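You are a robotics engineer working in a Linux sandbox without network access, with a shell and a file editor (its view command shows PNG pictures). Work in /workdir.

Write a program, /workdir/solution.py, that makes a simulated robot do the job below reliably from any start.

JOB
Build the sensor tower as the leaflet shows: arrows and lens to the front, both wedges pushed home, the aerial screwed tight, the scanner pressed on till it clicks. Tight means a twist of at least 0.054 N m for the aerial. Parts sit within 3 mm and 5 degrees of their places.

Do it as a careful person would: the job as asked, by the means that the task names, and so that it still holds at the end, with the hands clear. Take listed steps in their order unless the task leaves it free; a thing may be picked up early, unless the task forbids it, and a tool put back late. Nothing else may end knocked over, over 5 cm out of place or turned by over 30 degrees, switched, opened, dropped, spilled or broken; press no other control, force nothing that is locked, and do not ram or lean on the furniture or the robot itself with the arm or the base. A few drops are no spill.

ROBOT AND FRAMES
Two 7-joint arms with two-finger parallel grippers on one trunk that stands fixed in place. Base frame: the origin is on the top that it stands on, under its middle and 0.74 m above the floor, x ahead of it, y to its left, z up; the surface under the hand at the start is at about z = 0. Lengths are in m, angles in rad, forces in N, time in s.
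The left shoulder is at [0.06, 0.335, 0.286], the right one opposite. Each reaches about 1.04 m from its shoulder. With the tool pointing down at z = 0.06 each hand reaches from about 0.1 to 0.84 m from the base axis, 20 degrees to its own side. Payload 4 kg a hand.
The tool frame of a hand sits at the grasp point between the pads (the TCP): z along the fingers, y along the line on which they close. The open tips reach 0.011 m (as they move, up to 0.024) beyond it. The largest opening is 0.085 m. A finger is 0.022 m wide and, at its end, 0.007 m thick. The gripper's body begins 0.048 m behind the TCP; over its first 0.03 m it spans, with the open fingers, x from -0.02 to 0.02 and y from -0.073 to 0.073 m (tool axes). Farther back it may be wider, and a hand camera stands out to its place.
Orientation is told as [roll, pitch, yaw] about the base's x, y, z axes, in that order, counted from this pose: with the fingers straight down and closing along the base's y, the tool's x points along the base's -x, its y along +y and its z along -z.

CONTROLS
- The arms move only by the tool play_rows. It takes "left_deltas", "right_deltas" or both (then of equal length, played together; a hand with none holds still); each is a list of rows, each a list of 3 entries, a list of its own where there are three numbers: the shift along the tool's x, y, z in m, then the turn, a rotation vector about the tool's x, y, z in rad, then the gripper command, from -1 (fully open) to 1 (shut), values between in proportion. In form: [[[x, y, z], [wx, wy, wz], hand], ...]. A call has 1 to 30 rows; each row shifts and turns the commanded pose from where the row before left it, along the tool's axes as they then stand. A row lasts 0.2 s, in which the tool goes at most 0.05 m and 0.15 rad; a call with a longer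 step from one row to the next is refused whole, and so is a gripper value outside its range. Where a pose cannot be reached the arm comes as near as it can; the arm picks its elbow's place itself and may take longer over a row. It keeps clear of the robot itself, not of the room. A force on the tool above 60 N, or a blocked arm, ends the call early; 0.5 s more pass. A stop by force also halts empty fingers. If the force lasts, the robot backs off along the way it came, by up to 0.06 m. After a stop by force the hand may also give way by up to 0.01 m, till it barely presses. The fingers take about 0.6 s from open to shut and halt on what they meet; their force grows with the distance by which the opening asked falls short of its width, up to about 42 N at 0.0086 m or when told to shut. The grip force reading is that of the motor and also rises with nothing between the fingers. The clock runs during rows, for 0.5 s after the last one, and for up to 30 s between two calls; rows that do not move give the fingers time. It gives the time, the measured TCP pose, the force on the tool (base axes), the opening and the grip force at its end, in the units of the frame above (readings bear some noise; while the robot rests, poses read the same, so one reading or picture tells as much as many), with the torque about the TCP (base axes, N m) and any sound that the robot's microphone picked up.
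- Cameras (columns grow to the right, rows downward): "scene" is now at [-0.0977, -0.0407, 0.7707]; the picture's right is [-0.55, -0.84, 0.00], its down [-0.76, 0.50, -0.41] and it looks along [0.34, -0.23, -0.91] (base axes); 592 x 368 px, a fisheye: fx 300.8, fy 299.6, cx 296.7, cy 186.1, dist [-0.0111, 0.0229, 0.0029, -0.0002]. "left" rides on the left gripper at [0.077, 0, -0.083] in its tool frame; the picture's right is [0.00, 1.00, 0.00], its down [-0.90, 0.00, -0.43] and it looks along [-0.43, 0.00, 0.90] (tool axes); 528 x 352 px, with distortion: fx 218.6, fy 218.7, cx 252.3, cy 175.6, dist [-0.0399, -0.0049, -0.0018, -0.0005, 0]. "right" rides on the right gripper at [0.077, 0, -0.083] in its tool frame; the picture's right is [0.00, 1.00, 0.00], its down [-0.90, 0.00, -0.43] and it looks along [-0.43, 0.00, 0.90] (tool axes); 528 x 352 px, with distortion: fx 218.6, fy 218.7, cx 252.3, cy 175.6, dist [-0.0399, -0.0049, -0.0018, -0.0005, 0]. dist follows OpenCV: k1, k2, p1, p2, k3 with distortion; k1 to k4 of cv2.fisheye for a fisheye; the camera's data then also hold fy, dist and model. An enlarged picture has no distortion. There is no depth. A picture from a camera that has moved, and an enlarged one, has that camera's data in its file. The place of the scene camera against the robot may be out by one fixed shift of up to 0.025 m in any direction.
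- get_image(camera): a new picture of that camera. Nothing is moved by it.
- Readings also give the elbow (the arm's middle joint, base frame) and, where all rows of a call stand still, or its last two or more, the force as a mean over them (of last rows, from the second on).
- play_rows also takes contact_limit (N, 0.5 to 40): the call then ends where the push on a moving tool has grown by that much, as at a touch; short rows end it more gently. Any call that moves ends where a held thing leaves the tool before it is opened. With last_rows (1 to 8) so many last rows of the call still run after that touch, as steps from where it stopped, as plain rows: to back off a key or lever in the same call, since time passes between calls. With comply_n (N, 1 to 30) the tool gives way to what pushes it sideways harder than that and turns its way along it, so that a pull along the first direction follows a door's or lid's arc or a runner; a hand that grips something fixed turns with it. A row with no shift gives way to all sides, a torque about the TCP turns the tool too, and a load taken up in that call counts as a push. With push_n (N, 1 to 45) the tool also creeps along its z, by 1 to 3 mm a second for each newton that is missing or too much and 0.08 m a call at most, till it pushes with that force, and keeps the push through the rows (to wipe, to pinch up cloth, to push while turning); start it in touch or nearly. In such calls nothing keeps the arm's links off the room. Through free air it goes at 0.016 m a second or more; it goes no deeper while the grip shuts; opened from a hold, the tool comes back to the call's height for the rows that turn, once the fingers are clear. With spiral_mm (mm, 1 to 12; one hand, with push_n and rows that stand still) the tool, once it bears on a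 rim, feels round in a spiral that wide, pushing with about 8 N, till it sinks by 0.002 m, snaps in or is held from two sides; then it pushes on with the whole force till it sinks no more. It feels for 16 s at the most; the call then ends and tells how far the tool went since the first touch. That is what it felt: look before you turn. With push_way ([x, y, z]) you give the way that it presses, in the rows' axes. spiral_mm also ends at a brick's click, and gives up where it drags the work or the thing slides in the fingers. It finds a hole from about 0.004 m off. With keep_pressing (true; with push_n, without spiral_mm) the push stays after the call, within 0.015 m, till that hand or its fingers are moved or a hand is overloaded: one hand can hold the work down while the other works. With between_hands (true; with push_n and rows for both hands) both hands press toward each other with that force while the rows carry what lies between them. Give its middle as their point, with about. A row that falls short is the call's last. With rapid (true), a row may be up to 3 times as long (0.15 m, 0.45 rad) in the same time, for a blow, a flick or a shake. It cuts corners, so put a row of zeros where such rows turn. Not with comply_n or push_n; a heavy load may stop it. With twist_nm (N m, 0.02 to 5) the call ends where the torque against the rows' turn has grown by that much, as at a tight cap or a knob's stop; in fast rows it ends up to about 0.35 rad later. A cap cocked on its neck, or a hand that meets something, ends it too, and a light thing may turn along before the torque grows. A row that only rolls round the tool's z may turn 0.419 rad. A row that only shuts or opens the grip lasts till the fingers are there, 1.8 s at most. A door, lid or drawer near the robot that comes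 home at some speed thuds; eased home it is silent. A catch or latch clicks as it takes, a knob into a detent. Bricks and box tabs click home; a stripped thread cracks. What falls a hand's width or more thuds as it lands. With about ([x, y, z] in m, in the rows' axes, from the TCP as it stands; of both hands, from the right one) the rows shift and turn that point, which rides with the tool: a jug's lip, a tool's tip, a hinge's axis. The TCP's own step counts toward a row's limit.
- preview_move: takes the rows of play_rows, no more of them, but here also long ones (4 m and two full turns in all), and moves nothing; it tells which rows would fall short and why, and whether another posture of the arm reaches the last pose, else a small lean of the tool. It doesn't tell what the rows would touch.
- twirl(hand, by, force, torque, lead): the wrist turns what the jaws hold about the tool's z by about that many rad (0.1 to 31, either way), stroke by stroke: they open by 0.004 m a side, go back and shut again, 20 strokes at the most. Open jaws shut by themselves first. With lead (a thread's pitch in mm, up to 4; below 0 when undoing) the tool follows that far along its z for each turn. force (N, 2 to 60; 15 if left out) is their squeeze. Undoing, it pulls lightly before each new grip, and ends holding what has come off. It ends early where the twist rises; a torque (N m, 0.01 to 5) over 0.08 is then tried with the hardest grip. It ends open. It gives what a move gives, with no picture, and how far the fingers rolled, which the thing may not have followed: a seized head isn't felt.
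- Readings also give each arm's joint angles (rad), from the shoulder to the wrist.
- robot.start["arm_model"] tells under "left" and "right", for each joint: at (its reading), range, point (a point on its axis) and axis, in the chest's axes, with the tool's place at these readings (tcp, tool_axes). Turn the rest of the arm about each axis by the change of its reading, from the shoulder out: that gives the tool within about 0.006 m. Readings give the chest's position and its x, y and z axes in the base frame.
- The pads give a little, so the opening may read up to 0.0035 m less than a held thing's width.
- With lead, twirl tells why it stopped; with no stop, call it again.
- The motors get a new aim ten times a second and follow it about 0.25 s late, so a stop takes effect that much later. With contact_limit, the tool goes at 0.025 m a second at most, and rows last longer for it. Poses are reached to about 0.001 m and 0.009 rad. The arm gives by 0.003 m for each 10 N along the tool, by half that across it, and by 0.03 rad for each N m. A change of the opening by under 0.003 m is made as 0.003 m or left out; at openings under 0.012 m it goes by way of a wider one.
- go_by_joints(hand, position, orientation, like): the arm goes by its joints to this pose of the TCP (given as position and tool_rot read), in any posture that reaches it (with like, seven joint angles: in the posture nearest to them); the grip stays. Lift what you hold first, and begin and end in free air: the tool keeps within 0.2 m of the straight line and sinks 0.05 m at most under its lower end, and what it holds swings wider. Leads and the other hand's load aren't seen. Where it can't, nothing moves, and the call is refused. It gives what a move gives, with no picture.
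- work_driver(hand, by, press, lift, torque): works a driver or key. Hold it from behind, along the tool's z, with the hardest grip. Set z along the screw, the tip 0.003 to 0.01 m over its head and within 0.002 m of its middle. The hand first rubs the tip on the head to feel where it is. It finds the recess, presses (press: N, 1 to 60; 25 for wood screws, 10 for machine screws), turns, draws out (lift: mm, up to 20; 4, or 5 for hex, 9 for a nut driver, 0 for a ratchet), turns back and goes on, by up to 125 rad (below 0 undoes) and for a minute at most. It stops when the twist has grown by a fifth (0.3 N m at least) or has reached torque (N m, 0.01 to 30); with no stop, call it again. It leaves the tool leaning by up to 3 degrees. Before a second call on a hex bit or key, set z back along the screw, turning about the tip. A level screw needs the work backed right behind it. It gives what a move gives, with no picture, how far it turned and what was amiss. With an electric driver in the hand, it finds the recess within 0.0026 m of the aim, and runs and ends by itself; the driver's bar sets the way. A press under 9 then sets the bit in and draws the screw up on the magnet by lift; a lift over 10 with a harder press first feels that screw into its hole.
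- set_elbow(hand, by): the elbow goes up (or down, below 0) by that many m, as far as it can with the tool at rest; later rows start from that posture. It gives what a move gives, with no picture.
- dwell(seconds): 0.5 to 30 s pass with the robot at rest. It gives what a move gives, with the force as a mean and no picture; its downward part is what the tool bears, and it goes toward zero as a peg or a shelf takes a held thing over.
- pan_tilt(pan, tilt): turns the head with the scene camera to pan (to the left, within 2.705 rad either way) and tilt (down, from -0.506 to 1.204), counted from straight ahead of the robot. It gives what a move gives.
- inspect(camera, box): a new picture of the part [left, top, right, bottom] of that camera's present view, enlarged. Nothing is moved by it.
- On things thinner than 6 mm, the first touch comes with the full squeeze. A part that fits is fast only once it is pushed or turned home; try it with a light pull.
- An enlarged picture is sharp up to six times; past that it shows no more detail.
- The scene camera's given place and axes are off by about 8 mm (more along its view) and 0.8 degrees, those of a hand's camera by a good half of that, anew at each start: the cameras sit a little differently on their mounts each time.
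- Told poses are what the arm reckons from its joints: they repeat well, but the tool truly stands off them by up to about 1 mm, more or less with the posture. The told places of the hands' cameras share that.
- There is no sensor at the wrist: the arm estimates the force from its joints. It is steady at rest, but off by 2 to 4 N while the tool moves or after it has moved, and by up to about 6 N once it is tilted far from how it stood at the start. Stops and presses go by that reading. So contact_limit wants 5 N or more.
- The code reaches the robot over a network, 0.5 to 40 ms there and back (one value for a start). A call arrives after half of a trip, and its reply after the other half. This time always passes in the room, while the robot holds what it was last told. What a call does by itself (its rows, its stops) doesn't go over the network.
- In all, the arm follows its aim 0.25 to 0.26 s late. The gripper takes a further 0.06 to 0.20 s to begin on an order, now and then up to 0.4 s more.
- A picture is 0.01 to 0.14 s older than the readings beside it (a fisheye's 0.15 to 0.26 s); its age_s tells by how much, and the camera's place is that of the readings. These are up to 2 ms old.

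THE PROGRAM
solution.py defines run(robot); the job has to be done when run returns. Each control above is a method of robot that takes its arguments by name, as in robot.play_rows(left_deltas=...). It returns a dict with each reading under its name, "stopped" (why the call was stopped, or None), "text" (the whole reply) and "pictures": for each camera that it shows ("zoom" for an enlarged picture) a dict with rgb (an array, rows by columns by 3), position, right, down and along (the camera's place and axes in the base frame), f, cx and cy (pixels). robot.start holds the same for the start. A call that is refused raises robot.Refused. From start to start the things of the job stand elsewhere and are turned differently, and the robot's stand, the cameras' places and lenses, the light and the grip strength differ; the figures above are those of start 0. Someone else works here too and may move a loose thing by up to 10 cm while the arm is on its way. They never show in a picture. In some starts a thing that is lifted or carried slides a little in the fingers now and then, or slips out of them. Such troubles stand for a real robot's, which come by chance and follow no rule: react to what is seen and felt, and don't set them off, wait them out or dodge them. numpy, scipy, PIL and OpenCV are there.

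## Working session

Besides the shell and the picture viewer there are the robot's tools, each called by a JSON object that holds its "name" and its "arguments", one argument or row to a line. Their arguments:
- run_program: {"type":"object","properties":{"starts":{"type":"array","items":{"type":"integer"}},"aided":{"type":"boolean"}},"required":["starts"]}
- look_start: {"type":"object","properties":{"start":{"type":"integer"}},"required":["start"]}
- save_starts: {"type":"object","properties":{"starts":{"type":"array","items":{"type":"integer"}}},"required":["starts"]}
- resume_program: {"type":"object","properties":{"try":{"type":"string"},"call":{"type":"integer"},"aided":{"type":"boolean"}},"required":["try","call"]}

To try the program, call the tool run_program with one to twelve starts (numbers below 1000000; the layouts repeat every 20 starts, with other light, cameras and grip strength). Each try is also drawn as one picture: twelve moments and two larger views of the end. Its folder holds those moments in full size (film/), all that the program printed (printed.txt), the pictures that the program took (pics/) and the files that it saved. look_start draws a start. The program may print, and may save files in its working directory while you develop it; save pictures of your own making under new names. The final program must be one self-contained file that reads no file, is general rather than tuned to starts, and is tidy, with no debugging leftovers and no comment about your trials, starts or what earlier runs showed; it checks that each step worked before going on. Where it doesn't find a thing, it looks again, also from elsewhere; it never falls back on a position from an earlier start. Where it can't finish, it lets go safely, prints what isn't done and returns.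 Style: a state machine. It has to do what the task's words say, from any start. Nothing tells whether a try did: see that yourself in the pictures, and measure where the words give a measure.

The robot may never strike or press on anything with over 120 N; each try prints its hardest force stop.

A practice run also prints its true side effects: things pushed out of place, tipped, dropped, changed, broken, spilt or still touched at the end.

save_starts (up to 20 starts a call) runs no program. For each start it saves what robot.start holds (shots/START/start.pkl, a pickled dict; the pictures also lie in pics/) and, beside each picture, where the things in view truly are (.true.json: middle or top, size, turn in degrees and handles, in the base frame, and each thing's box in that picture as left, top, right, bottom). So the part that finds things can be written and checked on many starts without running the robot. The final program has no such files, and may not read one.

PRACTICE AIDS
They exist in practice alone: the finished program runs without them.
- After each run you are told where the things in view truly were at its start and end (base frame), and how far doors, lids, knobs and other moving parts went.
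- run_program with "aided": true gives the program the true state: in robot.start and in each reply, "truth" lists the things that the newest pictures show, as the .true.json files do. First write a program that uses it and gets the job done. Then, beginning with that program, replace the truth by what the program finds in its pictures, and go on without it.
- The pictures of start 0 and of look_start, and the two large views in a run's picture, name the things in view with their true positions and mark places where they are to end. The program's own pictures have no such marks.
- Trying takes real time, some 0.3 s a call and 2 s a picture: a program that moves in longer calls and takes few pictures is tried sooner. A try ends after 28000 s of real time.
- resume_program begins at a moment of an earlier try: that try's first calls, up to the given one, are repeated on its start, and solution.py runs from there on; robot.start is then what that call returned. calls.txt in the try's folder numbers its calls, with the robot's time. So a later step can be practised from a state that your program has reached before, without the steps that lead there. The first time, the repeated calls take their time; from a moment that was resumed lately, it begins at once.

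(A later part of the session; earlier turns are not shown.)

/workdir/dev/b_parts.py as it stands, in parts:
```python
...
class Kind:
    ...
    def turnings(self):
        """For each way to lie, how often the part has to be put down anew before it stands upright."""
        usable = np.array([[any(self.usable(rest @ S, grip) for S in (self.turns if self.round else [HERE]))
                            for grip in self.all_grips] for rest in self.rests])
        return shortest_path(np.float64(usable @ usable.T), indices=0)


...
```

```bash
cd /workdir/dev; cat e_world.py dbg.py t9.py
```

```text
# ---------------------------------------------------------------- the workplace and the planning

# The table top with the walls behind it and to its left, in the table's frame.
ROOM = Shape(block(-900, 500, -900, 700, -200, 0), block(400, 600, -900, 700, 0, 1500),
             block(-900, 600, 600, 800, 0, 1500))
HOVER = 0.07  # how far back from a grip the hand stands to look
PICK_SPARE, DROP_SPARE = 0.016, 0.008  # how much wider than the part the fingers open
Stop = collections.namedtuple("Stop", "T q swivel")
Goal = collections.namedtuple("Goal", "T near over turn cost")  # turn: against the seat; None on the table
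Plan = collections.namedtuple("Plan", "arm grip pick place goal")


class Trouble(Exception):
    """Something didn't go as planned."""


class Part:
    """A part of the kit. T is where it lies while it is loose; `spot` where it sits on the base once built in."""

    def __init__(self, name, kind, seat, mates, berth):
        self.name, self.kind, self.shape = name, KINDS[kind], KINDS[kind].shape
        self.seat, self.mates, self.berth = seat, mates, berth
        self.T = self.spot = None


def balls_of(poses, local):
    """Balls carried along by each of these poses."""
    return np.vstack([np.c_[apply(T, local[:, :3]), local[:, 3]] for T in poses])


def clearance(balls, items):
    """The least distance, up to 0.03, between the balls and the items."""
    least = 0.03
    for shape, T in items:
        local, margin = apply(inv(T), balls[:, :3]), balls[:, 3:] + max(least, 0)
        near = np.all((local > shape.box[0] - margin) & (local < shape.box[1] + margin), axis=1)
        if near.any():
            least = min(least, shape.distance(local[near], balls[near, 3]).min())
    return least


def line(start, goal, step=0.008):
    whole = offset(start, goal)
    return [moved(start, whole * k) for k in np.linspace(0, 1, 2 + int(np.linalg.norm(whole[:3]) / step))]


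class World:
    """What is known of the things on the table, and the moves that keep clear of them."""

    def __init__(self, arms):
        self.arms = arms
        self.table = self.leaflet = self.holder = self.base = None
        self.parts = [Part(*step) for step in STEPS]

    def tower(self, names=None, skip=None):
        """The base and what is built in, in the base's frame."""
        named = [("base", BASE, HERE)] + [(p.name, p.shape, p.spot) for p in self.parts
                                          if p.spot is not None and p is not skip]
        return [(shape, T) for name, shape, T in named if names is None or name in names]

    def around(self, skip=None):
        """All things on the table but the tower and the part to skip."""
        things = [(COLUMN, HERE), (LEAFLET, self.leaflet), (HOLDER, self.holder)]
        things += [(p.shape, p.T) for p in self.parts if p is not skip and p.spot is None]
        return [(shape, T) for shape, T in things if T is not None]

    def things(self, skip=None):
        return self.around(skip) + (placed(self.tower(skip=skip), self.base) if self.base is not None else [])

    def on_table(self, spots):
        return np.all(np.abs(spots - self.table[:2, 3]) < (0.4, 0.6), axis=1)

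    def hand_room(self, poses, gaps, skip=None, load=(), extra=()):
        """The clearance of a hand with its load at these poses."""
        local = np.vstack([fingers(round(gap / MM)).wire for gap in gaps] + [apply(T, s.wire) for s, T in load])
        balls = balls_of(poses, np.vstack([bare(local), HAND_BALLS]))
        return clearance(balls, [(ROOM, self.table), (STANDS, HERE), *self.things(skip), *extra])

    def arm_room(self, arm, q, parked=True):
        """The clearance of an arm in these postures from the room and from the other arm."""
        def body(chain, q):
            return np.vstack([chain.links(q), balls_of(chain.forward(q)[0], HAND_BALLS)])

        other = self.arms[arm is self.arms[0]]
        mine, theirs = body(arm.chain, q), body(other.chain, (other.PARKED if parked else other.q)[None])
        between = np.linalg.norm(mine[:, None, :3] - theirs[:, :3], axis=2) - mine[:, 3:] - theirs[:, 3]
        fixed = [(ROOM, self.table), (COLUMN, HERE), (LEAFLET, self.leaflet)]
        return min(between.min() - 0.02, clearance(arm.chain.links(q), fixed), clearance(mine, fixed[:1]) + 0.01)

    def stops(self, arm, chains):
        """For each chain of poses, a Stop at its first pose if the arm reaches all of them alike, else None."""
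        chains = np.array(chains)
        found = [None] * len(chains)
        for swivel in arm.SWIVELS:
            todo = [k for k, stop in enumerate(found) if stop is None]
            if todo:
                q, ok = arm.chain.inverse(chains[todo].reshape(-1, 4, 4), swivel)
                q, ok = q.reshape(len(todo), -1, 7), ok.reshape(len(todo), -1)
                for k, postures, reached in zip(todo, q, ok):
                    if reached.all() and np.ptp(postures, axis=0).max() < 1.2:
                        found[k] = Stop(chains[k, 0], postures[0], swivel)
        return found

    def posture(self, arm, T, swivel=0.0):
        for each in (swivel, *arm.SWIVELS):
            q, ok = arm.chain.inverse([T], each)
            if ok[0]:
                return q[0]
        return None

    def seat(self, part, S):
        """The part's goal in the tower, with its poses just before it goes in and above the whole tower."""
        T = self.base @ part.seat @ S
        way = T[:3, :3] @ part.kind.way
        near = shift(*-way * (part.kind.entries[0] + 5 * MM) + UP * (abs(way[2]) < 0.5) * MM) @ T
        top = max(apply(P, shape.corners)[:, 2].max() for shape, P in self.tower(skip=part) if shape is not AERIAL)
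        return Goal(T, near, shift(z=max(0.0, top + 0.018 - near[2, 3])) @ near, S, 0.0)

    def free_spots(self, part, count=8):
        """Places on the table, handy for both arms, where the part can be put down."""
        spots = np.mgrid[0.1:0.55:0.03, -0.5:0.52:0.03].reshape(2, -1).T
        spots = spots[np.all(np.abs(spots - self.table[:2, 3]) < (0.3, 0.5), axis=1)]
        balls = np.c_[spots, np.full(len(spots), 0.02), np.full(len(spots), part.shape.radius)]
        room = np.min([shape.distance(apply(inv(T), balls[:, :3]), balls[:, 3])
                       for shape, T in [(STANDS, HERE), *self.things(part)]], axis=0)
        reach = np.array([np.linalg.norm(spots - arm.chain.points[1, :2], axis=1) for arm in self.arms])
        costs = np.abs(reach - 0.42).min(0) + 2 * np.maximum(reach.max(0) - 0.62, 0) - 6 * np.minimum(room, 0.06)
        chosen = []
        for k in np.argsort(costs):
            if room[k] > 0.005 and all(np.linalg.norm(spots[k] - spot) > 0.06 for spot, _ in chosen):
                chosen.append((spots[k], 2 * costs[k]))
        return chosen[:count]

    def pick_room(self, part, T, width):
        return self.hand_room(line(T, T @ shift(z=-HOVER), 0.012), [width, min(width + PICK_SPARE, FULL_GAP)], part)

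    def picks(self, part, arm, grips):
        """The pairs of a grip and a Stop with which this arm reaches the part."""
        starts = part.kind.turns if part.kind.round else [HERE]
        tools = [(grip, part.T @ S @ grip.T) for grip in grips for S in starts]
        tools = [(grip, T) for grip, T in tools if lean_of(T @ DOWN) < STEEPEST]
        stops = self.stops(arm, [(T, T @ shift(z=-HOVER), shift(z=0.04) @ T) for _, T in tools])
        return [(grip, stop) for (grip, _), stop in zip(tools, stops) if stop]

    def places(self, arm, grips, goals):
        """For each grip, the pairs of a goal and a Stop with which this arm reaches it."""
        tools = [(grip, goal) for grip in grips for goal in goals if lean_of(goal.T @ grip.T @ DOWN) < STEEPEST]
        stops = self.stops(arm, [[P @ grip.T for P in goal[:3]] + [goal.T @ grip.T @ shift(z=-HOVER)]
                                 for grip, goal in tools])
        found = collections.defaultdict(list)
        for (grip, goal), stop in zip(tools, stops):
            if stop:
                found[grip].append((goal, stop))
        return found

    def plans(self, part, picks, goals, active):
        """Yields the workable ways from these picks, given for each arm, to these goals, the best first."""
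        def effort(stop):
            lean = lean_of(stop.T @ DOWN)
            return 1.5 * lean + 0.25 * (lean > 0.1) + abs(stop.swivel) + 2 * max(0, 0.9 - stop.q[3])

        def room(plan, stop):
            if id(stop) not in rooms:
                width = plan.grip.width
                if stop is plan.pick:
                    hand = self.pick_room(part, stop.T, width) - 0.5 * MM
                else:
                    poses = [*line(stop.T, stop.T @ shift(z=-HOVER), 0.012), *line(stop.T, plan.goal.near @ plan.grip.T)]
                    hand = self.hand_room(poses, [width, min(width + DROP_SPARE, FULL_GAP)], part)
                rooms[id(stop)] = min(hand, self.arm_room(plan.arm, stop.q[None]))
            return rooms[id(stop)]

        rooms, queue = {}, []
        for arm, reached in zip(self.arms, picks):
            places = self.places(arm, list(dict.fromkeys(grip for grip, _ in reached)), goals)
            for grip, pick in reached:
                fixed = grip.cost + 0.3 * (arm is not active) + effort(pick) + 0.05 * np.abs(pick.q - arm.q).max()
                for goal, place in places[grip]:
                    cost = (fixed + goal.cost + effort(place) + 0.15 * np.abs(place.q - pick.q).max()
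                            + 0.2 * abs(place.q[6]) * (part.shape is AERIAL))
                    queue.append((cost, len(queue), False, Plan(arm, grip, pick, place, goal)))
        heapq.heapify(queue)
        while queue:
            cost, number, checked, plan = heapq.heappop(queue)
            if checked:
                yield plan
            elif room(plan, plan.pick) > 0 and room(plan, plan.place) > 0.3 * MM:
                tight = sum(max(0, 0.008 - room(plan, stop)) for stop in (plan.pick, plan.place))
                heapq.heappush(queue, (cost + 80 * tight, number, True, plan))

    def direct(self, part, active):
        """Yields the ways to take the part from where it lies straight to its seat."""
        picks = [self.picks(part, arm, part.kind.grips) for arm in self.arms]
        return self.plans(part, picks, [self.seat(part, S) for S in part.kind.turns], active)

    def staged(self, part, active):
        """Yields the ways to put the part down where it is easier to take, or nearer to upright."""
        kind = part.kind
        picks = [[(grip, stop) for grip, stop in self.picks(part, arm, kind.all_grips)
                  if self.pick_room(part, stop.T, grip.width) > 0.5 * MM] for arm in self.arms]
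        for rest in np.argsort(kind.turnings):
            poses = [kind.rests[rest] @ S for S in (kind.turns if kind.round and rest else [HERE])]
            fit = [[(grip, stop) for grip, stop in reached if any(kind.usable(T, grip) for T in poses)]
                   for reached in picks]
            fit = [sorted(reached, key=lambda pair: lean_of(pair[1].T @ DOWN))[:12] for reached in fit]
            if not any(fit) or np.isinf(kind.turnings[rest]):
                continue
            goals = [(flat(*spot, 0, yaw * DEG) @ T, cost) for spot, cost in self.free_spots(part)
                     for yaw in range(0, 360, 30) for T in poses[::2]]
            goals = [Goal(T, shift(z=0.01) @ T, shift(z=0.05) @ T, None, cost) for T, cost in goals]
            tried, lies = set(), part.T
            for plan in self.plans(part, fit, goals, active):
                if id(plan.goal) not in tried and len(tried) < 25:
                    tried.add(id(plan.goal))
                    part.T = plan.goal.T
                    helps = rest or next(self.direct(part, plan.arm), None)
                    part.T = lies
                    if helps:
                        yield plan

    def route(self, arm, goal, gap, part=None, load=()):
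        """Postures that lead from the arm's own to `goal` in straight lines of the joints, or None."""
        rooms = {}

        def room(a, b):
            key = (*a, *b)
            if key not in rooms:
                q = np.linspace(a, b, 2 + int(np.abs(b - a) @ (0.7, 0.7, 0.4, 0.6, 0.3, 0.35, 0.12) / 0.02))
                rooms[key] = min(self.hand_room(arm.chain.forward(q)[0], [gap], part, load),
                                 self.arm_room(arm, q, parked=False) + 0.01)
            return rooms[key]

        def raised(q):
            T = arm.chain.forward(q[None])[0][0]
            above, ok = arm.chain.inverse([shift(z=z) @ T for z in (0.03, 0.07, 0.12, 0.2)], q[2])
            return [[]] + [[p] for p in above[ok] if np.abs(p - q).max() < 1.2]

        start = arm.q
        margins = [min(0.016, room(q, q) - 2 * MM) for q in (start, goal)]
        routes = []
        for (i, first), (j, last) in itertools.product(enumerate(raised(start)), enumerate(raised(goal))):
            middle = ((first or [start])[0] + (last or [goal])[0]) / 2
            bends = [(0, 0), (-0.15, 0), (-0.35, 0), (-0.35, 0.4), (-0.35, -0.4), (-0.7, 0)]
            for k, (shoulder, elbow) in enumerate(bends):
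                via = middle + (0, shoulder, 0, elbow, 0, -shoulder - elbow, 0)
                if k == 0 or np.all((via > arm.chain.limits[0] + 0.05) & (via < arm.chain.limits[1] - 0.05)):
                    routes.append((i + j + bool(i) + bool(j) + 2.5 * k, first, [via] * bool(k), last))
        for _, first, via, last in sorted(routes, key=lambda route: route[0]):
            path = [start, *first, *via, *last, goal]
            least = [0.016] * (len(path) - 1)
            least[0] = margins[0]
            least[-1] = min(least[-1], margins[1])
            if all(room(a, b) > margin for a, b, margin in zip(path, path[1:], least)):
                return path[1:]
        return None
def draw(view, items, hiders=(), scale=2, gain=1.5):
    im = np.uint8(np.clip(255 * (view.rgb[..., ::-1] / 255) ** (1 / gain), 0, 255))
    im = cv2.resize(im, None, fx=scale, fy=scale, interpolation=cv2.INTER_CUBIC)
    if items:
        point,_,_,rim = view.edges(items, hiders, 5)
        for (u, v), r in zip(view.project(point), rim):
            cv2.circle(im, (int(((u + .5) * scale - .5) * 16), int(((v + .5) * scale - .5) * 16)), 14, (0, 255, 0) if r else (0, 0, 255), -1, cv2.LINE_AA, 4)
    return im
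def tile(ims,cols,fx=1,out='m.png'):
    h=max(i.shape[0] for i in ims); w=max(i.shape[1] for i in ims)
    ims=[cv2.copyMakeBorder(i,0,h-i.shape[0],0,w-i.shape[1],0) for i in ims]; ims+=[ims[0]*0]*(-len(ims)%cols)
    cv2.imwrite(out,cv2.resize(np.vstack([np.hstack(ims[i:i+cols]) for i in range(0,len(ims),cols)]),None,fx=fx,fy=fx,interpolation=cv2.INTER_AREA))
def P6(T): return np.round(np.r_[T[:3,3]*1e3,Rotation.from_matrix(T[:3,:3]).as_euler('xyz',degrees=True)],1)
def O6(A,B):
    o=offset(A,B); return np.round(np.r_[o[:3]*1e3,o[3:]/DEG],2)
np.set_printoptions(suppress=True,precision=2,linewidth=170)cat: t9.py: No such file or directory
```

```bash
cd /workdir; ls; ls dev runs shots | head -100; cat t9.py; cat dev/lib0.py dev/e6.py; cat shots/0/pics/000_scene.true.json | head -c 2500
```

```text
cal0.pkl
dev
m.png
m2.png
mont.py
pics
runs
shots
solution.py
start0
t1.py
t10.py
t2.py
t3.py
t4.py
t5.py
t6.py
t7.py
t8.py
t9.py
tab.py
dev:
a_geom.py
b_parts.py
c_vision.py
d_arm.py
dbg.py
e1.py
e2.py
e3.py
e4.py
e5.py
e6.py
e_world.py
hdr.py
kin0.py
lib0.py
meas.py
vis1.py

runs:
002_start1
003_start1
004_start1
005_start1
006_start0
007_start0
008_start0
008_start16
008_start2
008_start3
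009_start0

shots:
0
1
10
11
12
13
14
15
16
17
18
19
2
3
4
5
6
7
8
9
import pickle,json,time,sys
for f in ['hdr','a_geom','b_parts','c_vision','d_arm','e_world','dbg']: exec(open(f'dev/{f}.py').read())
def layout(s):
    th={}
    for c in ['scene','left','right']:
        for t in json.load(open(f'shots/{s}/pics/000_{c}.true.json'))['things']: th[(t['name'],tuple(t['centre']))]=t
    st=pickle.load(open(f'shots/{s}/start.pkl','rb'))
    class R: start=st
    link=Link(R); arms=[Arm(link,h) for h in('left','right')]; w=World(arms)
    get=lambda n:[flat(*t['centre'][:2],0,t['yaw']*DEG) for k,t in th.items() if k[0]==n]
    w.base=get('tower base')[0]; w.holder=get('panel holder')[0]; w.leaflet=get('leaflet')[0]
    w.table=shift(w.leaflet[0,3]-.28,max(-.08,min(.1,w.leaflet[1,3]+.0)))
    wd=get('wedge')
    for p in w.parts:
        p.T=w.holder@p.berth if p.berth is not None else wd.pop() if 'wedge' in p.name else get({'roof':'roof plate','scanner':'laser scanner'}.get(p.name,p.name))[0]
    return link,arms,w
if __name__=='__main__':
  print({n:(k.turnings,len(k.all_grips)) for n,k in KINDS.items()})
  for s in (map(int,sys.argv[1:]) if sys.argv[1:] else range(20)):
    link,arms,w=layout(s); t=time.time(); out=[]
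    def setq(a,q): link.reply[a.name+'_joint angles']=q
    def go(a,q,gap,part=None,load=()):
        r=w.route(a,q,gap,part,load); setq(a,q); return 'X' if r is None else str(len(r))
    out.append(''.join(go(a,a.PARKED,.085) for a in arms)); active=None
    for p in w.parts:
      for hop in range(4):
        pl=next(itertools.chain(w.direct(p,active),w.staged(p,active)),None)
        if not pl: out.append(p.name+' NONE'); p.spot=p.seat; break
        a=pl.arm; r=''
        if active and a is not active: r+='p'+go(active,a.PARKED,.03)
        active=a
        r+=go(a,w.posture(a,pl.pick.T@shift(z=-HOVER),pl.pick.swivel),pl.grip.width+PICK_SPARE)
        setq(a,w.posture(a,shift(z=.04)@pl.pick.T,pl.pick.swivel))
        r+=go(a,w.posture(a,pl.goal.over@pl.grip.T,pl.place.swivel),pl.grip.width,p,[(p.shape,inv(pl.grip.T))])
        setq(a,w.posture(a,pl.place.T@shift(z=-HOVER),pl.place.swivel))
        ln=round(lean_of(pl.pick.T@DOWN)/DEG)
        out.append(f"{p.name[:2]}:{a.name[0].upper()}{'/%d'%ln if ln else ''}{'o' if abs(pl.grip.touch[0])>.02 else ''}{'s' if pl.pick.swivel or pl.place.swivel else ''}-{r}"+('' if pl.goal.turn is not None else '>STAGE'))
        if pl.goal.turn is not None: p.spot=p.seat; break
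        p.T=pl.goal.T
    print(s,'%.0fs'%(time.time()-t),' '.join(out))
import numpy as np, cv2, pickle
from scipy.spatial.transform import Rotation as Rot
R0=np.diag([-1.,1,-1])
def Rrpy(r): return Rot.from_euler('xyz',r).as_matrix()@R0
def rpy(R): return Rot.from_matrix(R@R0).as_euler('xyz')
def Rz(a): return Rot.from_rotvec([0,0,a]).as_matrix()
def Ry(a): return Rot.from_rotvec([0,a,0]).as_matrix()
def Rx(a): return Rot.from_rotvec([a,0,0]).as_matrix()
def down(yaw,pitch=0.,roll=0.): return Rz(yaw)@Ry(pitch)@Rx(roll)@R0
CAMP=np.array([0.077,0,-0.083]); a_=np.radians(25.48)
CAMR=np.array([[0,1,0],[-np.cos(a_),0,-np.sin(a_)],[-np.sin(a_),0,np.cos(a_)]]).T
D=np.radians
class Bot:
    def __init__(s,robot):
        s.r=robot; s.last=robot.start; s.grip={'left':-1,'right':-1}; s.log=[]
        for h in s.grip:
            if s.last[h+'_grip_force']>5: s.grip[h]=1
    def pose(s,h): return np.array(s.last[h+'_position']),Rrpy(s.last[h+'_tool_rot'])
    def rows(s,h,p1,R1,step=0.04,turn=0.14,g=None):
        p,R=s.pose(h); p1=np.array(p1,float)
        w=Rot.from_matrix(R.T@R1).as_rotvec()
        n=max(1,int(np.ceil(max(np.linalg.norm(p1-p)/step,np.linalg.norm(w)/turn))))
        out=[]
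        for i in range(n):
            Ri=R@Rot.from_rotvec(w*i/n).as_matrix()
            out.append([(Ri.T@(p1-p)/n).tolist(),(w/n).tolist(),s.grip[h] if g is None else g])
        return out
    def play(s,h,rows,**k):
        for i in range(0,len(rows),30):
            s.last=s.r.play_rows(**{h+'_deltas':rows[i:i+30]},**k)
            if s.last['stopped']: print('STOP',s.last['stopped']); break
        s.grip[h]=rows[-1][2]
        return s.last
    def move(s,h,p,R=None,step=0.04,turn=0.14,g=None,quiet=False,**k):
        if R is None: R=s.pose(h)[1]
        s.play(h,s.rows(h,p,R,step,turn,g),**k)
        q,Q=s.pose(h)
        if not quiet: print(f"move {h} t={s.last['t']} to {np.round(p,4)} err {np.round((q-p)*1e3,1)} rot {np.round(np.degrees(Rot.from_matrix(Q@R.T).as_rotvec()),2)} F {s.last[h+'_ft_force']} M {s.last[h+'_moment']} gap {s.last[h+'_finger_gap']} gf {s.last[h+'_grip_force']} q {s.last[h+'_joint angles']}")
        return s.last
    def setgrip(s,h,g,n=1):
        s.play(h,[[[0,0,0],[0,0,0],g]]*n); print('grip',h,g,s.last[h+'_finger_gap'],s.last[h+'_grip_force'],s.last[h+'_ft_force'],s.last['t'])
    def campose(s,target,dist,yaw,tilt):
        # tilt: angle of optical axis from straight down
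        R=down(yaw,-(tilt-a_)); C=R@CAMR
        return np.array(target)-C[:,2]*dist-R@CAMP,R
    def pic(s,cam,tag=''):
        r=s.r.get_image(camera=cam); p=r['pictures'][cam]; s.keep(cam,p,tag); return p
    def keep(s,cam,p,tag):
        s.log.append(dict(cam=cam,tag=tag,pic=p,read={k:v for k,v in s.last.items() if k not in('pictures','arm_model')}))
    def zoom(s,cam,box,tag=''):
        r=s.r.inspect(camera=cam,box=[int(round(b)) for b in box]); p=r['pictures']['zoom']; s.keep(cam,p,tag); print(tag,r['text'],p['rgb'].shape,p['f'],p['cx'],p['cy']); return p
    def zoomat(s,cam,X,half,tag=''):
        p,R=s.pose(cam); c=(R@CAMR).T@(np.array(X)-p-R@CAMP)
        u,v=252.3+218.6*c[0]/c[2],175.6+218.6*c[1]/c[2]
        return s.zoom(cam,[max(0,u-half),max(0,v-half),min(528,u+half),min(352,v+half)],tag)
    def save(s): pickle.dump(s.log,open('log.pkl','wb'))
def run(robot):
    b=Bot(robot); h='left'
    cmd={}
    def show(tag):
        p,R=b.pose(h)
        print(f"{tag:10s} t={b.last['t']:.1f} e",np.round((p-cmd['p'])*1e3,1),np.round(np.degrees(Rot.from_matrix(R@cmd['R'].T).as_rotvec()),2),'F',b.last[h+'_ft_force'],'q3',b.last[h+'_joint angles'][2])
    def step(d,w=(0,0,0),n=1,still=0,tag='',**k):
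        rows=[]
        for i in range(n):
            rows.append([(cmd['R'].T@np.array(d)/n).tolist(),(cmd['R'].T@np.array(w)/n).tolist(),-1])
            cmd['p']=cmd['p']+np.array(d)/n; cmd['R']=rodr(np.array(w)/n)@cmd['R']
        b.play(h,rows+[[[0,0,0],[0,0,0],-1]]*still,**k); show(tag)
    def jump(p,R):
        go(b,h,p,R); cmd['p']=np.array(p); cmd['R']=R; show('go')
    jump([0.3,0.0,0.28],down(D(90)))
    for i in range(2): b.last=robot.dwell(seconds=0.5); show('dwell')
    step([0,0,0],tag='zero')
    for i in range(3): step([0,0,-0.05],n=3,tag='down50')
    b.last=robot.dwell(seconds=0.5); show('dwell')
    b.last=robot.dwell(seconds=2); show('dwell2')
    for i in range(4): step([0.0005,0,0],still=2,tag='x+.5')
    for i in range(4): step([-0.0005,0,0],still=2,tag='x-.5')
    for i in range(3): step([0,0.0005,0],still=2,tag='y+.5')
    for i in range(3): step([0,0,0],[0.003,0,0],still=2,tag='rx')
    for i in range(3): step([0,0,0],[0,0,0.003],still=2,tag='rz')
    step([0,0,-0.02],n=4,contact_limit=10,tag='guard')
    step([0,0,-0.02],n=4,contact_limit=10,tag='guard')
    step([0,0,0.15],n=4,tag='up')
    jump([0.3,0.0,0.2],down(D(90)))
    jump([0.3,0.0,0.18],down(D(90)))
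    jump([0.301,0.0,0.18],down(D(90)))
    step([0,0,0.1],n=3,tag='up')
    step([0,0,0],[0,0,1.5],n=11,tag='turn')
    step([0.0,0.2,0],n=5,tag='side')
    step([0.0,-0.2,0],n=5,tag='side')
    def view(h,X,d,yaw,tilt,half,tag):
        p,R=b.campose(X,d,D(yaw),D(tilt))
        if go(b,h,p,R): b.zoomat(h,X,half,tag)
    view(h,[0.0,0.0,0.03],0.33,180,50,120,'column')
    view(h,[0.0,0.0,0.03],0.33,250,50,120,'column')
    view(h,[0.58,0.1,0.13],0.42,270,70,170,'leaflet')
    view(h,[0.3,0.6,0.0],0.5,60,30,170,'wall')
    b.save()
{"time_s": 0.0, "things": [{"name": "tower base", "centre": [0.229, -0.056, 0.011], "size": [0.19, 0.17, 0.022], "yaw": -177.0, "tilt": 0, "foot_top_z": [0.0, 0.022], "box": [202, 165, 286, 249]}, {"name": "gyro module", "centre": [0.167, -0.197, 0.011], "size": [0.044, 0.03, 0.022], "yaw": 52.0, "tilt": 0, "foot_top_z": [0.0, 0.022], "box": [290, 190, 307, 205]}, {"name": "tabbed side wall", "centre": [0.375, 0.195, 0.07], "size": [0.128, 0.013, 0.117], "yaw": -90.0, "tilt": 0, "foot_top_z": [0.012, 0.129], "box": [117, 185, 165, 220]}, {"name": "tabbed side wall", "centre": [0.425, 0.195, 0.07], "size": [0.128, 0.013, 0.117], "yaw": -90.0, "tilt": 0, "foot_top_z": [0.012, 0.129], "box": [113, 170, 160, 205]}, {"name": "notched front panel", "centre": [0.275, 0.195, 0.047], "size": [0.128, 0.013, 0.07], "yaw": -90.0, "tilt": 0, "foot_top_z": [0.012, 0.082], "box": [128, 215, 180, 251]}, {"name": "windowed rear panel", "centre": [0.325, 0.195, 0.047], "size": [0.128, 0.013, 0.07], "yaw": -90.0, "tilt": 0, "foot_top_z": [0.012, 0.082], "box": [124, 200, 174, 235]}, {"name": "camera", "centre": [0.406, -0.02, 0.015], "size": [0.04, 0.036, 0.029], "yaw": -122.0, "tilt": 0, "foot_top_z": [0.0, 0.029], "box": [197, 156, 213, 171]}, {"name": "roof plate",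 "centre": [0.405, -0.272, 0.012], "size": [0.16, 0.124, 0.025], "yaw": -88.0, "tilt": 0, "foot_top_z": [0.0, 0.025], "box": [246, 102, 309, 153]}, {"name": "wedge", "centre": [0.294, -0.314, 0.013], "size": [0.036, 0.013, 0.026], "yaw": -118.0, "tilt": 0, "foot_top_z": [0.0, 0.026], "box": [302, 140, 315, 149]}, {"name": "wedge", "centre": [0.328, -0.436, 0.013], "size": [0.036, 0.013, 0.026], "yaw": -97.0, "tilt": 0, "foot_top_z": [0.0, 0.026], "box": [329, 113, 341, 125]}, {"name": "laser scanner", "centre": [0.189, 0.128, 0.024], "size": [0.054, 0.054, 0.047], "yaw": -82.0, "tilt": 0, "foot_top_z": [0.0, 0.047], "box": [180, 239, 204, 262]}, {"name": "aerial", "centre": [0.4, 0.103, 0.055], "size": [0.014, 0.014, 0.085], "yaw": -90.0, "tilt": 0, "foot_top_z": [0.012, 0.097], "box": [159, 172, 174, 187]}, {"name": "leaflet", "centre": [0.584, -0.055, 0.133], "size": [0.42, 0.193, 0.265], "yaw": -90.0, "tilt": 0, "foot_top_z": [0.0, 0.265], "box": [105, 22, 265, 173]}, {"name": "panel holder", "centre": [0.35, 0.18, 0.017], "size": [0.18, 0.2, 0.034], "yaw": -90.0, "tilt": 0, "foot_top_z": [0.0, 0.034], "box": [123, 171, 197, 260]}]}
```

```bash
cd /workdir; sed -i 's/return shortest_path(np.float64(usable @ usable.T), indices=0)/return shortest_path((usable @ usable.T).astype(float), indices=0)/' dev/b_parts.py; python - <<'E'
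import re
s=open('dev/e_world.py').read()
print('chains = np.array(chains)' in s)
E
timeout 560 python t9.py 0 1 4 6 9 11 12 19
```

```text
True
{'gyro': (array([0., 1., 1., 1., 1., 2.]), 172), 'wall': (array([0., 1., 1., 1., 1., 2.]), 164), 'rear panel': (array([0., 2., 2., 1., 1., 2.]), 242), 'front panel': (array([0., 2., 2., 1., 1., 2.]), 258), 'camera': (array([0., 1., 1., 2., 2., 2.]), 110), 'roof': (array([0.]), 24), 'wedge': (array([0., 1., 1., 1., 2.]), 190), 'aerial': (array([0., 1.]), 49), 'scanner': (array([0., 1., 2.]), 62)}
0 4s 11 gy:L-11 le:L-12 ri:L-12 re:L-12 fr:L-21 ca:L-22 ro:R-p112 le:R-11 ri:L-p112 ae:L-12 sc:R-p112
1 5s 11 gy:R-12 le:L-p112 ri:L-12 re:R-p122 fr:R-11 ca:R-22 ro:R-22 le:R-12 ri:L-p121 ae:R-p122 sc:R-22
4 7s 11 gy:L-11 le:L-12 ri:L-12 re:L-12 fr:L-22 ca:L-21 ro:L-12 le:L-12 ri:L-11>STAGE ri:L-11 ae:L-11 sc:L-22
6 7s 11 gy:L-11 le:L-11 ri:L-12 re:L-12 fr:R-p111 ca:R-22 ro:R-22 le:R-11 ri:R/12-12>STAGE ri:R-12 ae:R-11 sc:R-22
9 6s 11 gy:R-11 le:L-p112 ri:L-12 re:L-11 fr:L/24o-22 ca:L-21 ro:L-12 le:R-p112 ri:L-p111 ae:L-12 sc:R/12-p112
11 5s 11 gy:L-11 le:L-12 ri:L-12 re:R-p112 fr:R-12 ca:R-22 ro:R-12 le:R-12 ri:R/30-11>STAGE ri:L-p112 ae:L-11 sc:L-22
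12 4s 11 gy:L-11 le:L-12 ri:L-12 re:L-12 fr:R-p112 ca:L-p112 ro:L-12 le:R-p112 ri:L-p111 ae:L-11 sc:R-p112
19 5s 11 gy:L-11 le:L-12 ri:L-12 re:R-p112 fr:R-22 ca:R/15-21>STAGE ca:L-p111 ro:L-12 le:L-11 ri:L-11 ae:L-12 sc:R-p112
```

View /workdir/start0/pics/000_scene.png

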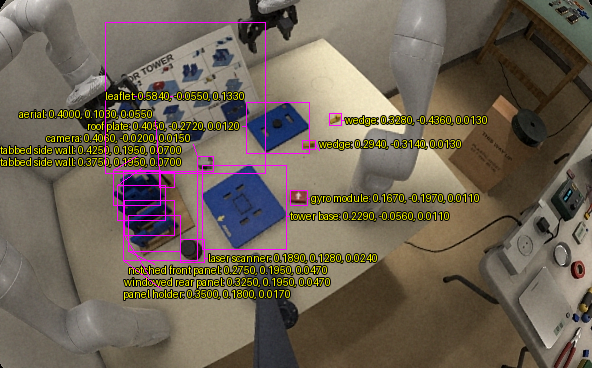

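```bash
cd /workdir; cat t7.py t8.py; python - <<'E'
import pickle,numpy as np
L=pickle.load(open('runs/008_start0/log.pkl','rb'))
for e in L:
    p=e['pic']; print(e['cam'],e['tag'],p['rgb'].shape,np.round(p['along'],3),np.round(p['position'],3),round(p['f']),round(p['cx']),round(p['cy']),list(p.keys()))
print({k:(v if k!='truth' else '') for k,v in L[0]['read'].items()})
E
ls runs/008_start0/pics; cat runs/008_start0/calls.txt; cat dev/e5.py
```

```text
import pickle,json
for f in ['hdr','a_geom','b_parts']: exec(open(f'dev/{f}.py').read())
np.set_printoptions(suppress=True,precision=2,linewidth=170)
SH={'tower base':BASE,'gyro module':GYRO,'camera':CAMERA,'wedge':WEDGE,'laser scanner':SCANNER,'panel holder':HOLDER,'roof plate':ROOF}
def proj(p,X):
    c=(X-p['position'])@np.array([p['right'],p['down'],p['along']]).T
    r=np.hypot(c[...,0],c[...,1]); th=np.arctan2(r,c[...,2]); k=p['dist']
    d=th*(1+k[0]*th**2+k[1]*th**4+k[2]*th**6+k[3]*th**8)/r
    return np.float32(p['cx']+p['f']*c[...,0]*d),np.float32(p['cy']+p['fy']*c[...,1]*d)
# chroma maps
ims=[]
def feat(rgb):
    l=np.log(cv2.GaussianBlur(np.float32(rgb),(0,0),1.0)+4)
    f=np.dstack([l[...,0]-l[...,1],l[...,1]-l[...,2],l.mean(2)])
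    return f
L=[pickle.load(open(f'runs/008_start{s}/log.pkl','rb'))[2]['pic']['rgb'] for s in (0,3,16)]
l7=pickle.load(open('runs/007_start0/log.pkl','rb'))
L+=[cv2.resize(l7[k]['pic']['rgb'],(592,400)) for k in (10,13,3)]
for rgb in L:
    f=feat(rgb); t=np.median(f[f[...,2]>np.percentile(f[...,2],70)],axis=0); print(t)
    f-=t
    ims.append(np.hstack([rgb[...,::-1]]+[cv2.applyColorMap(np.uint8(np.clip(128+f[...,k]*g,0,255)),cv2.COLORMAP_JET) for k,g in ((0,256),(1,256),(2,64))]))
cv2.imwrite('m.png',cv2.resize(np.vstack(ims),None,fx=.6,fy=.6,interpolation=cv2.INTER_AREA))
import pickle,json,time
for f in ['hdr','a_geom','b_parts','c_vision','d_arm','dbg']: exec(open(f'dev/{f}.py').read())
st=pickle.load(open('shots/0/start.pkl','rb'))
class R: start=st
link=Link(R); arms={h:Arm(link,h) for h in('left','right')}
for h,a in arms.items():
    p=st['pictures'][h]; v=View(p); print(O6(a.T@LENS,v.T),O6(a.T,a.chain.forward(a.q[None])[0][0]))
    T,P,A=a.chain.forward(a.PARKED[None]); print(P6(T[0]),P[0]); print(a.chain.inverse(T))
t=time.time(); G=[flat(.3,0,.1,y)@turn(y=l)@DOWN for y in np.arange(24)*15*DEG for l in (0,.3,-.6)]*10
q,ok=a.chain.inverse(G); print(time.time()-t,ok.mean(),len(fingers(30).wire))
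t=time.time(); q,ok=a.chain.inverse(G[:1]); print(time.time()-t,q)
l6=pickle.load(open('runs/006_start0/log.pkl','rb')); l7=pickle.load(open('runs/007_start0/log.pkl','rb'))
c=pickle.load(open('cal0.pkl','rb')); FIX={'right':pose(c[4:7],c[7:10]),'left':pose(c[10:13],c[13:16])}
ims=[]
for e in [e for e in l6 if e['tag'] in('grip',)][:4]+[e for e in l6+l7 if e['tag'].endswith('held')][:5]:
    link.reply=e['read']; v=View(e['pic'],FIX[e['cam']])
    ims.append(draw(v,sum([hand_at(a.T,a.gap) for a in arms.values() if (a.name==e['cam'])==e['tag'].endswith('held')],[])))
tile(ims,3,.6)
scene wide (592, 592, 3) [ 0.362  0.    -0.932] [-0.091  0.     0.767] 331 299 300 ['position', 'right', 'down', 'along', 'f', 'cx', 'cy', 'age_s', 'rgb']
scene left (592, 592, 3) [ 0.362  0.    -0.932] [-0.091  0.     0.767] 778 441 348 ['position', 'right', 'down', 'along', 'f', 'cx', 'cy', 'age_s', 'rgb']
scene right (592, 592, 3) [ 0.362  0.    -0.932] [-0.091  0.     0.767] 749 72 348 ['position', 'right', 'down', 'along', 'f', 'cx', 'cy', 'age_s', 'rgb']
scene near (592, 592, 3) [ 0.362  0.    -0.932] [-0.091  0.     0.767] 1102 282 138 ['position', 'right', 'down', 'along', 'f', 'cx', 'cy', 'age_s', 'rgb']
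{'stopped': None, 'text': 't: 1.4\nleft_position: [0.4471, 0.1061, 0.3064]\nleft_tool_rot: [0.0, 0.0, -0.002]\nleft_ft_force: [-0.1, 0.0, 0.0]\nleft_moment: [-0.01, -0.01, -0.01]\nleft_finger_gap: 0.0851\nleft_grip_force: 0.0\nleft_joint angles: [0.054, 0.428, -0.716, 1.428, 0.279, 1.391, 2.367]\nleft_elbow: [0.231, 0.328, 0.67]\nright_position: [0.4543, -0.2987, 0.2992]\nright_tool_rot: [0.0, -0.002, 0.0]\nright_ft_force: [0.1, 0.0, 0.0]\nright_moment: [-0.01, 0.02, 0.0]\nright_finger_gap: 0.0851\nright_grip_force: 0.0\nright_joint angles: [-0.792, 0.661, -1.522, 1.602, 0.661, 1.515, 2.382]\nright_elbow: [0.2299, -0.5181, 0.622]\nchest position: [0.0, -0.0, 0.2858]\nchest axes: [[1.0, 0.0, 0.0], [0.0, 1.0, 0.0], [0.0, 0.0, 1.0]]\nhead pan, tilt: [0.002, 1.201]', 't': 1.4, 'left_position': [0.4471, 0.1061, 0.3064], 'left_tool_rot': [0.0, 0.0, -0.002], 'left_ft_force': [-0.1, 0.0, 0.0], 'left_moment': [-0.01, -0.01, -0.01], 'left_finger_gap': 0.0851, 'left_grip_force': 0.0, 'left_joint angles': [0.054, 0.428, -0.716, 1.428, 0.279, 1.391, 2.367], 'left_elbow': [0.231, 0.328, 0.67], 'right_position': [0.4543, -0.2987, 0.2992], 'right_tool_rot': [0.0, -0.002, 0.0], 'right_ft_force': [0.1, 0.0, 0.0], 'right_moment': [-0.01, 0.02, 0.0], 'right_finger_gap': 0.0851, 'right_grip_force': 0.0, 'right_joint angles': [-0.792, 0.661, -1.522, 1.602, 0.661, 1.515, 2.382], 'right_elbow': [0.2299, -0.5181, 0.622], 'chest position': [0.0, -0.0, 0.2858], 'chest axes': [[1.0, 0.0, 0.0], [0.0, 1.0, 0.0], [0.0, 0.0, 1.0]], 'head pan, tilt': [0.002, 1.201], 'truth': ''}
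000_left.json
000_left.png
000_right.json
000_right.png
000_scene.json
000_scene.png
002_zoom.json
002_zoom.png
003_zoom.json
003_zoom.png
004_zoom.json
004_zoom.png
005_zoom.json
005_zoom.png
1 1.4 s pan_tilt
2 1.4 s inspect
3 1.4 s inspect
4 1.5 s inspect
5 1.5 s inspect
def run(robot):
    b=Bot(robot)
    b.last=robot.pan_tilt(pan=0,tilt=1.204)
    b.zoom('scene',[100,0,490,368],'wide')
    b.zoom('scene',[150,70,350,270],'left')
    b.zoom('scene',[270,70,470,270],'right')
    b.zoom('scene',[225,150,375,300],'near')
    b.save()
```

```bash
cd /workdir; python - <<'E'
import json,glob,collections,numpy as np,pickle
d=collections.defaultdict(list)
for s in range(20):
    th={}
    for c in ['scene','left','right']:
        for t in json.load(open(f'shots/{s}/pics/000_{c}.true.json'))['things']: th[(t['name'],tuple(t['centre']))]=t
    for k,t in th.items(): d[k[0]].append(t['centre'][:2]+[t['yaw']])
    st=pickle.load(open(f'shots/{s}/start.pkl','rb'))
    if s<6: print(st['left_position'],st['right_position'],st['chest position'])
for k,v in d.items():
    v=np.array(v); print(k,len(v),v.min(0),v.max(0))
print([int(v[2]) for v in d['tower base']])
print(st.keys())
E
```

```text
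[0.4471, 0.106, 0.3064] [0.4543, -0.2987, 0.2992] [0.0, -0.0, 0.2858]
[0.402, 0.2231, 0.3336] [0.4537, -0.0758, 0.2441] [0.0, 0.0, 0.2858]
[0.3764, -0.0079, 0.2605] [0.3961, -0.3722, 0.346] [-0.0, 0.0, 0.2858]
[0.4221, 0.1835, 0.3378] [0.4343, -0.1515, 0.3263] [-0.0, -0.0001, 0.2858]
[0.4268, 0.1704, 0.3017] [0.453, -0.3009, 0.2536] [-0.0001, -0.0001, 0.2857]
[0.5241, 0.4351, 0.2936] [0.4494, -0.0986, 0.2748] [0.0001, -0.0002, 0.2858]
tower base 20 [ 2.29e-01 -8.30e-02 -1.77e+02] [3.68e-01 1.14e-01 1.78e+02]
gyro module 20 [-1.20e-02 -2.41e-01 -1.60e+02] [4.18e-01 1.40e-01 1.77e+02]
tabbed side wall 40 [   0.269    0.195 -108.   ] [  0.433   0.399 -79.   ]
notched front panel 20 [   0.169    0.195 -108.   ] [  0.283   0.38  -79.   ]
windowed rear panel 20 [   0.219    0.195 -108.   ] [  0.333   0.387 -79.   ]
camera 20 [ 4.70e-02 -2.29e-01 -1.70e+02] [4.06e-01 6.00e-02 1.73e+02]
roof plate 20 [   0.234   -0.278 -100.   ] [  0.405  -0.112 -68.   ]
wedge 40 [   0.147   -0.449 -124.   ] [  0.485  -0.167 -52.   ]
laser scanner 20 [ 1.40e-02  4.00e-03 -1.43e+02] [  0.267   0.279 180.   ]
aerial 20 [ 2.87e-01  1.03e-01 -1.08e+02] [  0.414   0.305 -79.   ]
leaflet 20 [  0.474  -0.132 -92.   ] [  0.584   0.116 -88.   ]
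panel holder 20 [   0.243    0.18  -108.   ] [  0.358   0.375 -79.   ]
[-177, -102, -86, -94, -89, -80, 178, -91, -91, -100, 88, 0, -90, 1, -90, -85, -3, -94, -87, -86]
dict_keys(['stopped', 'text', 't', 'left_position', 'left_tool_rot', 'left_ft_force', 'left_moment', 'left_finger_gap', 'left_grip_force', 'left_joint angles', 'left_elbow', 'right_position', 'right_tool_rot', 'right_ft_force', 'right_moment', 'right_finger_gap', 'right_grip_force', 'right_joint angles', 'right_elbow', 'chest position', 'chest axes', 'head pan, tilt', 'pictures', 'arm_model'])
```

```bash
cd /workdir; grep -l "guesses" *.py; cat t6.py; echo; cat t5.py | head -60
```

```text
import pickle,functools,sys
for f in ['hdr','a_geom','vis1']: exec(open(f'dev/{f}.py').read())
np.set_printoptions(suppress=True,precision=2,linewidth=170)
l6=pickle.load(open('runs/006_start0/log.pkl','rb')); l7=pickle.load(open('runs/007_start0/log.pkl','rb'))
c=pickle.load(open('cal0.pkl','rb')); FIX={'right':pose(c[4:7],c[7:10]),'left':pose(c[10:13],c[13:16])}
R0=np.diag([-1.,1,-1])
def tool(e,h): return frame(e['read'][h+'_position'],Rotation.from_euler('xyz',e['read'][h+'_tool_rot']).as_matrix()@R0)
IM=[]
def fitit(name,build,dims,groups,reaches=(24,14,8,5,3),show=(0,)):
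    # groups: list of (list of (entry, T_world nominal)), prior sigma6
    build=functools.lru_cache(300)(build)
    names=list(dims); d0=[dims[k][0] for k in names]; ds=[dims[k][1] for k in names]
    x0=list(d0); sg=list(ds); obs=[]; nd=len(d0)
    for ents,s6 in groups:
        g=len(x0); x0+=[0]*6; sg+=list(s6)
        for e,T in ents:
            k=len(x0); x0+=[0]*3; sg+=[0.0003]*3
            v=View(e['pic'],FIX[e['cam']])
            def fn(x,v=v,g=g,k=k,T=T): return build(*x[:nd]),shift(*x[k:k+3])@inv(v.T)@T@pose(x[g:g+3],x[g+3:g+6])
            obs.append((v,fn,None))
    print('==',name); x,s=bundle(obs,x0,sg,reaches,verbose=False)
    print('  '.join(f'{n}={a:.2f}({b:.2f})' for n,a,b in zip(names,x,s))); print('  pose',x[nd:nd+3]*1e3,x[nd+3:nd+6]/DEG)
    for i in show: IM.append(draw(obs[i][0],[(*obs[i][1](x),())],gain=1.7))
def tags(log,*t): return [e for e in log if e['tag'] in t]
TAB=[.002,.002,.0007,.001,.001,.02]; FREE=[.002]*3+[.02]*3
def roof(th,sx,sw,sl,br,bh,px,py,hr,hh,sr,sh,cr):
    return Shape(Prism('blue',rect(-80,80,-62,62,cr),0,th,holes=[rect(s*sx-sw/2,s*sx+sw/2,-sl,sl) for s in(-1,1)]),
      Prism('black',disc(br),th,bh,bevel=1.2),Prism('brass',[(px+hr*math.sin(a),py+hr*math.cos(a)) for a in np.arange(6)*60*DEG],th,hh),Prism('brass',disc(sr,px,py,16),hh,sh,bevel=1))
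T=flat(.405,-.272,0,-88*DEG)
fitit('roof',roof,dict(th=(12,.5),sx=(45,.5),sw=(14,.5),sl=(18.7,.5),br=(15,.5),bh=(22,2),px=(56,1),py=(46,1),hr=(6,1),hh=(15,1),sr=(3,.5),sh=(25,1),cr=(8,1)),[([(e,T) for e in tags(l7,'roof','stud')],TAB)],show=(3,4))
def wedge(hl,th,th2,bx,nz,w,bv,H): return Shape(Prism('yellow',[(18,0),(18,H),(18-hl,H),(18-hl,th2),(bx,th),(-18,nz),(-18,1.5),(-16,0)],-w,w,'y',bevel=bv))
T=flat(.328,-.436,0,-97*DEG); e=tags(l7,'wedge_side')[0]
fitit('wedge',wedge,dict(hl=(14,.5),th=(10.5,.5),th2=(10,.5),bx=(-8,1),nz=(5.5,1),w=(6.5,.3),bv=(.6,.3),H=(26,.3)),[([(e,T) for e in tags(l7,'wedge')],TAB),([(e,tool(e,'right')@frame((0.011,0,0.04),R0))],FREE)],show=(1,3))
def cam(y0,y1,y2,y3,w,nw,H,lr,lz,ly,bv):
    return Shape(Prism('grey',mirrored([(w,y0),(w,y1),(nw,y1),(nw,y2),(w,y2),(w,y3)]),0,H,bevel=bv),Prism('black',disc(lr,0,lz,24),ly,y0,'y',bevel=.8))
T=flat(.406,-.02,0,-122*DEG)
G=frame((0,-0.003,0.043),R0@flat(0,0,0,math.pi)[:3,:3])
fitit('camera',cam,dict(y0=(-13,.5),y1=(-1,.5),y2=(13,.5),y3=(18,.01),w=(20,.3),nw=(13,.5),H=(29,.5),lr=(8,.5),lz=(12,1),ly=(-18,.5),bv=(1,.5)),[([(e,T) for e in tags(l7,'camera')],TAB),([(e,tool(e,'left')@G) for e in tags(l7,'camera_side','camera_held')],FREE)],show=(1,6))
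def scan(r0,h0,r1,h1,h2,r2,H,b0,b2,ri): return Shape(Prism('black',disc(r0),0,h0,holes=[disc(ri)],bevel=0),Prism('orange',disc(r1),h1,h2),Prism('black',disc(r2),h2,H,bevel=b2))
T=flat(.189,.128,0,0)
fitit('scanner',scan,dict(r0=(27,.3),h0=(20,1),r1=(24.7,.5),h1=(22,1),h2=(25,1),r2=(24,.5),H=(46.5,1),b0=(1,0),b2=(3,1),ri=(15.5,.5)),[([(e,T) for e in tags(l7,'scanner')],TAB),([(e,tool(e,'left')@frame((0,0,0.05),R0)) for e in tags(l7,'scanner_side','scanner_held')],FREE)],show=(0,3))
cv2.imwrite('m.png',cv2.resize(np.vstack([np.hstack(IM[i:i+2]) for i in range(0,len(IM),2)]),None,fx=.72,fy=.72,interpolation=cv2.INTER_AREA)); IM.clear()
def ch(r): return r*0.6
def wall(f0,f1,fh,L,sh,s0,s1,sb,tw,H,t,bv,hw,h0,h1):
    half=[(f0,fh),(f0,1.5),(f0+1.5,0),(f1-1.5,0),(f1,1.5),(f1,fh),(L,fh),(L,sh),(s1+1.2,sh),(s1,sh-1.2),(s1,sb),(s0,sb),(s0,sh-1.2),(s0-1.2,sh),(tw,sh),(tw,H-2),(tw-2,H)]
    return Shape(Prism('blue',mirrored(half),-t,t,'y',holes=[rect(-hw,hw,h0,h1)],bevel=bv))
wd=dict(f0=(9,.5),f1=(33,.5),fh=(12,.5),L=(64,.01),sh=(82,.5),s0=(38,.5),s1=(52,.5),sb=(47,.5),tw=(18,.5),H=(117,.3),t=(6.5,.1),bv=(.6,.3),hw=(7.2,.5),h0=(94,1),h1=(104,1))
es=tags(l6,'wall_side','wall_held')
fitit('wall',wall,wd,[([(e,tool(e,'left')@frame((0,0,0.123),R0)) for e in es],FREE),([(e,flat(.375,.195,.012,-90*DEG)) for e in tags(l7,'holder')[:1]],FREE)],show=(0,5))
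def panel(L,H,s0,s1,sb,t,bv,nw,nz,nz1,front):
    half=[(s0-1.2,0),(s0,1.2),(s0,sb),(s1,sb),(s1,1.2),(s1+1.2,0),(L,0),(L,H)]
    if front: return Shape(Prism('blue',mirrored(half+[(nw+1.2,H),(nw,H-1.2),(nw,nz)]),-t,t,'y',bevel=bv))
    return Shape(Prism('blue',mirrored(half),-t,t,'y',holes=[rect(-nw,nw,nz,nz1,3)],bevel=bv))
pd=dict(L=(64,.01),H=(70,.3),s0=(38,.5),s1=(52,.5),sb=(35.5,.5),t=(6.5,.1),bv=(.6,.3))
fitit('rear',panel,dict(pd,nw=(22,.5),nz=(40,.5),nz1=(56,.5),front=(0,0)),[([(e,tool(e,'left')@frame((0,0,0.068),R0)) for e in tags(l6,'rear_side','rear_held')],FREE)],show=(0,2))
fitit('front',panel,dict(pd,nw=(13.5,.5),nz=(40,.5),nz1=(56,0),front=(1,0)),[([(e,tool(e,'left')@frame((-0.03,0,0.068),R0)) for e in tags(l6,'front_side','front_held')],FREE)],show=(0,3))
def holder(W,Ln,th,rl,r0,r1,rh,rc):
    return Shape(Prism('wood',rect(-W,W,-Ln,Ln),0,th,bevel=.5),*[Prism('wood',rect(rc-rl,rc+rl,y+a,y+b),th,rh,bevel=.5) for y in(-75,-25,25,75) for a,b in((r0,r1),(-r1,-r0))])
T=flat(.35,.18,0,-90*DEG)
fitit('holder',holder,dict(W=(90,.3),Ln=(100,.3),th=(12,1),rl=(35,3),r0=(7,1),r1=(15,2),rh=(34,.5),rc=(-15,.3)),[([(e,T) for e in tags(l7,'holder')],TAB)],show=(0,1))
cv2.imwrite('m2.png',cv2.resize(np.vstack([np.hstack(IM[i:i+2]) for i in range(0,len(IM),2)]),None,fx=.72,fy=.72,interpolation=cv2.INTER_AREA))

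exec(open('dev/meas.py').read())
log=pickle.load(open('runs/007_start0/log.pkl','rb'))
x=pickle.load(open('cal0.pkl','rb')); fix={'right':x[4:10],'left':x[10:16]}
ims=[]
def get(tag,i=0): return [e for e in log if e['tag']==tag][i]
e=get('wedge_side'); p=np.array(e['read']['right_position'])
ims.append(rect(e['pic'],p+[-0.011,0.0065,-0.04],[1,0,0],[0,0,1],(-30,30),(-5,55),s=10,fix=fix['left'],gain=1.6,grid=5))
e=get('camera_side',0); p=np.array(e['read']['left_position'])
ims.append(rect(e['pic'],p+[0,-0.02,-0.043],[1,0,0],[0,0,1],(-30,30),(-5,55),s=10,fix=fix['right'],gain=1.6,grid=5))
e=get('camera_side',2); p=np.array(e['read']['left_position'])
ims.append(rect(e['pic'],p+[0,-0.016,-0.043],[1,0,0],[0,0,1],(-30,30),(-5,55),s=10,fix=fix['right'],gain=1.6,grid=5))
e=get('scanner_side',0); p=np.array(e['read']['left_position'])
ims.append(rect(e['pic'],p+[0,0,-0.05],[1,0,0],[0,0,1],(-30,30),(-5,55),s=10,fix=fix['right'],gain=2,grid=5))
e=get('roof',0); R=Rz(D(-88))
ims.append(rect(e['pic'],[0.405,-0.272,0.012],R[:,0],R[:,1],(-100,100),(-100,100),s=3,fix=fix['right'],gain=1.5,grid=10))
log=pickle.load(open('runs/005_start1/log.pkl','rb'))
e=get('aerial_side',0); p=np.array(e['read']['left_position'])
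ims.append(rect(e['pic'],p+[0,0,-0.068],[1,0,0],[0,0,1],(-30,30),(-5,55),s=10,gain=2,grid=5))
cv2.imwrite('m.png',np.vstack([np.hstack(ims[:3]),np.hstack(ims[3:])]))
```

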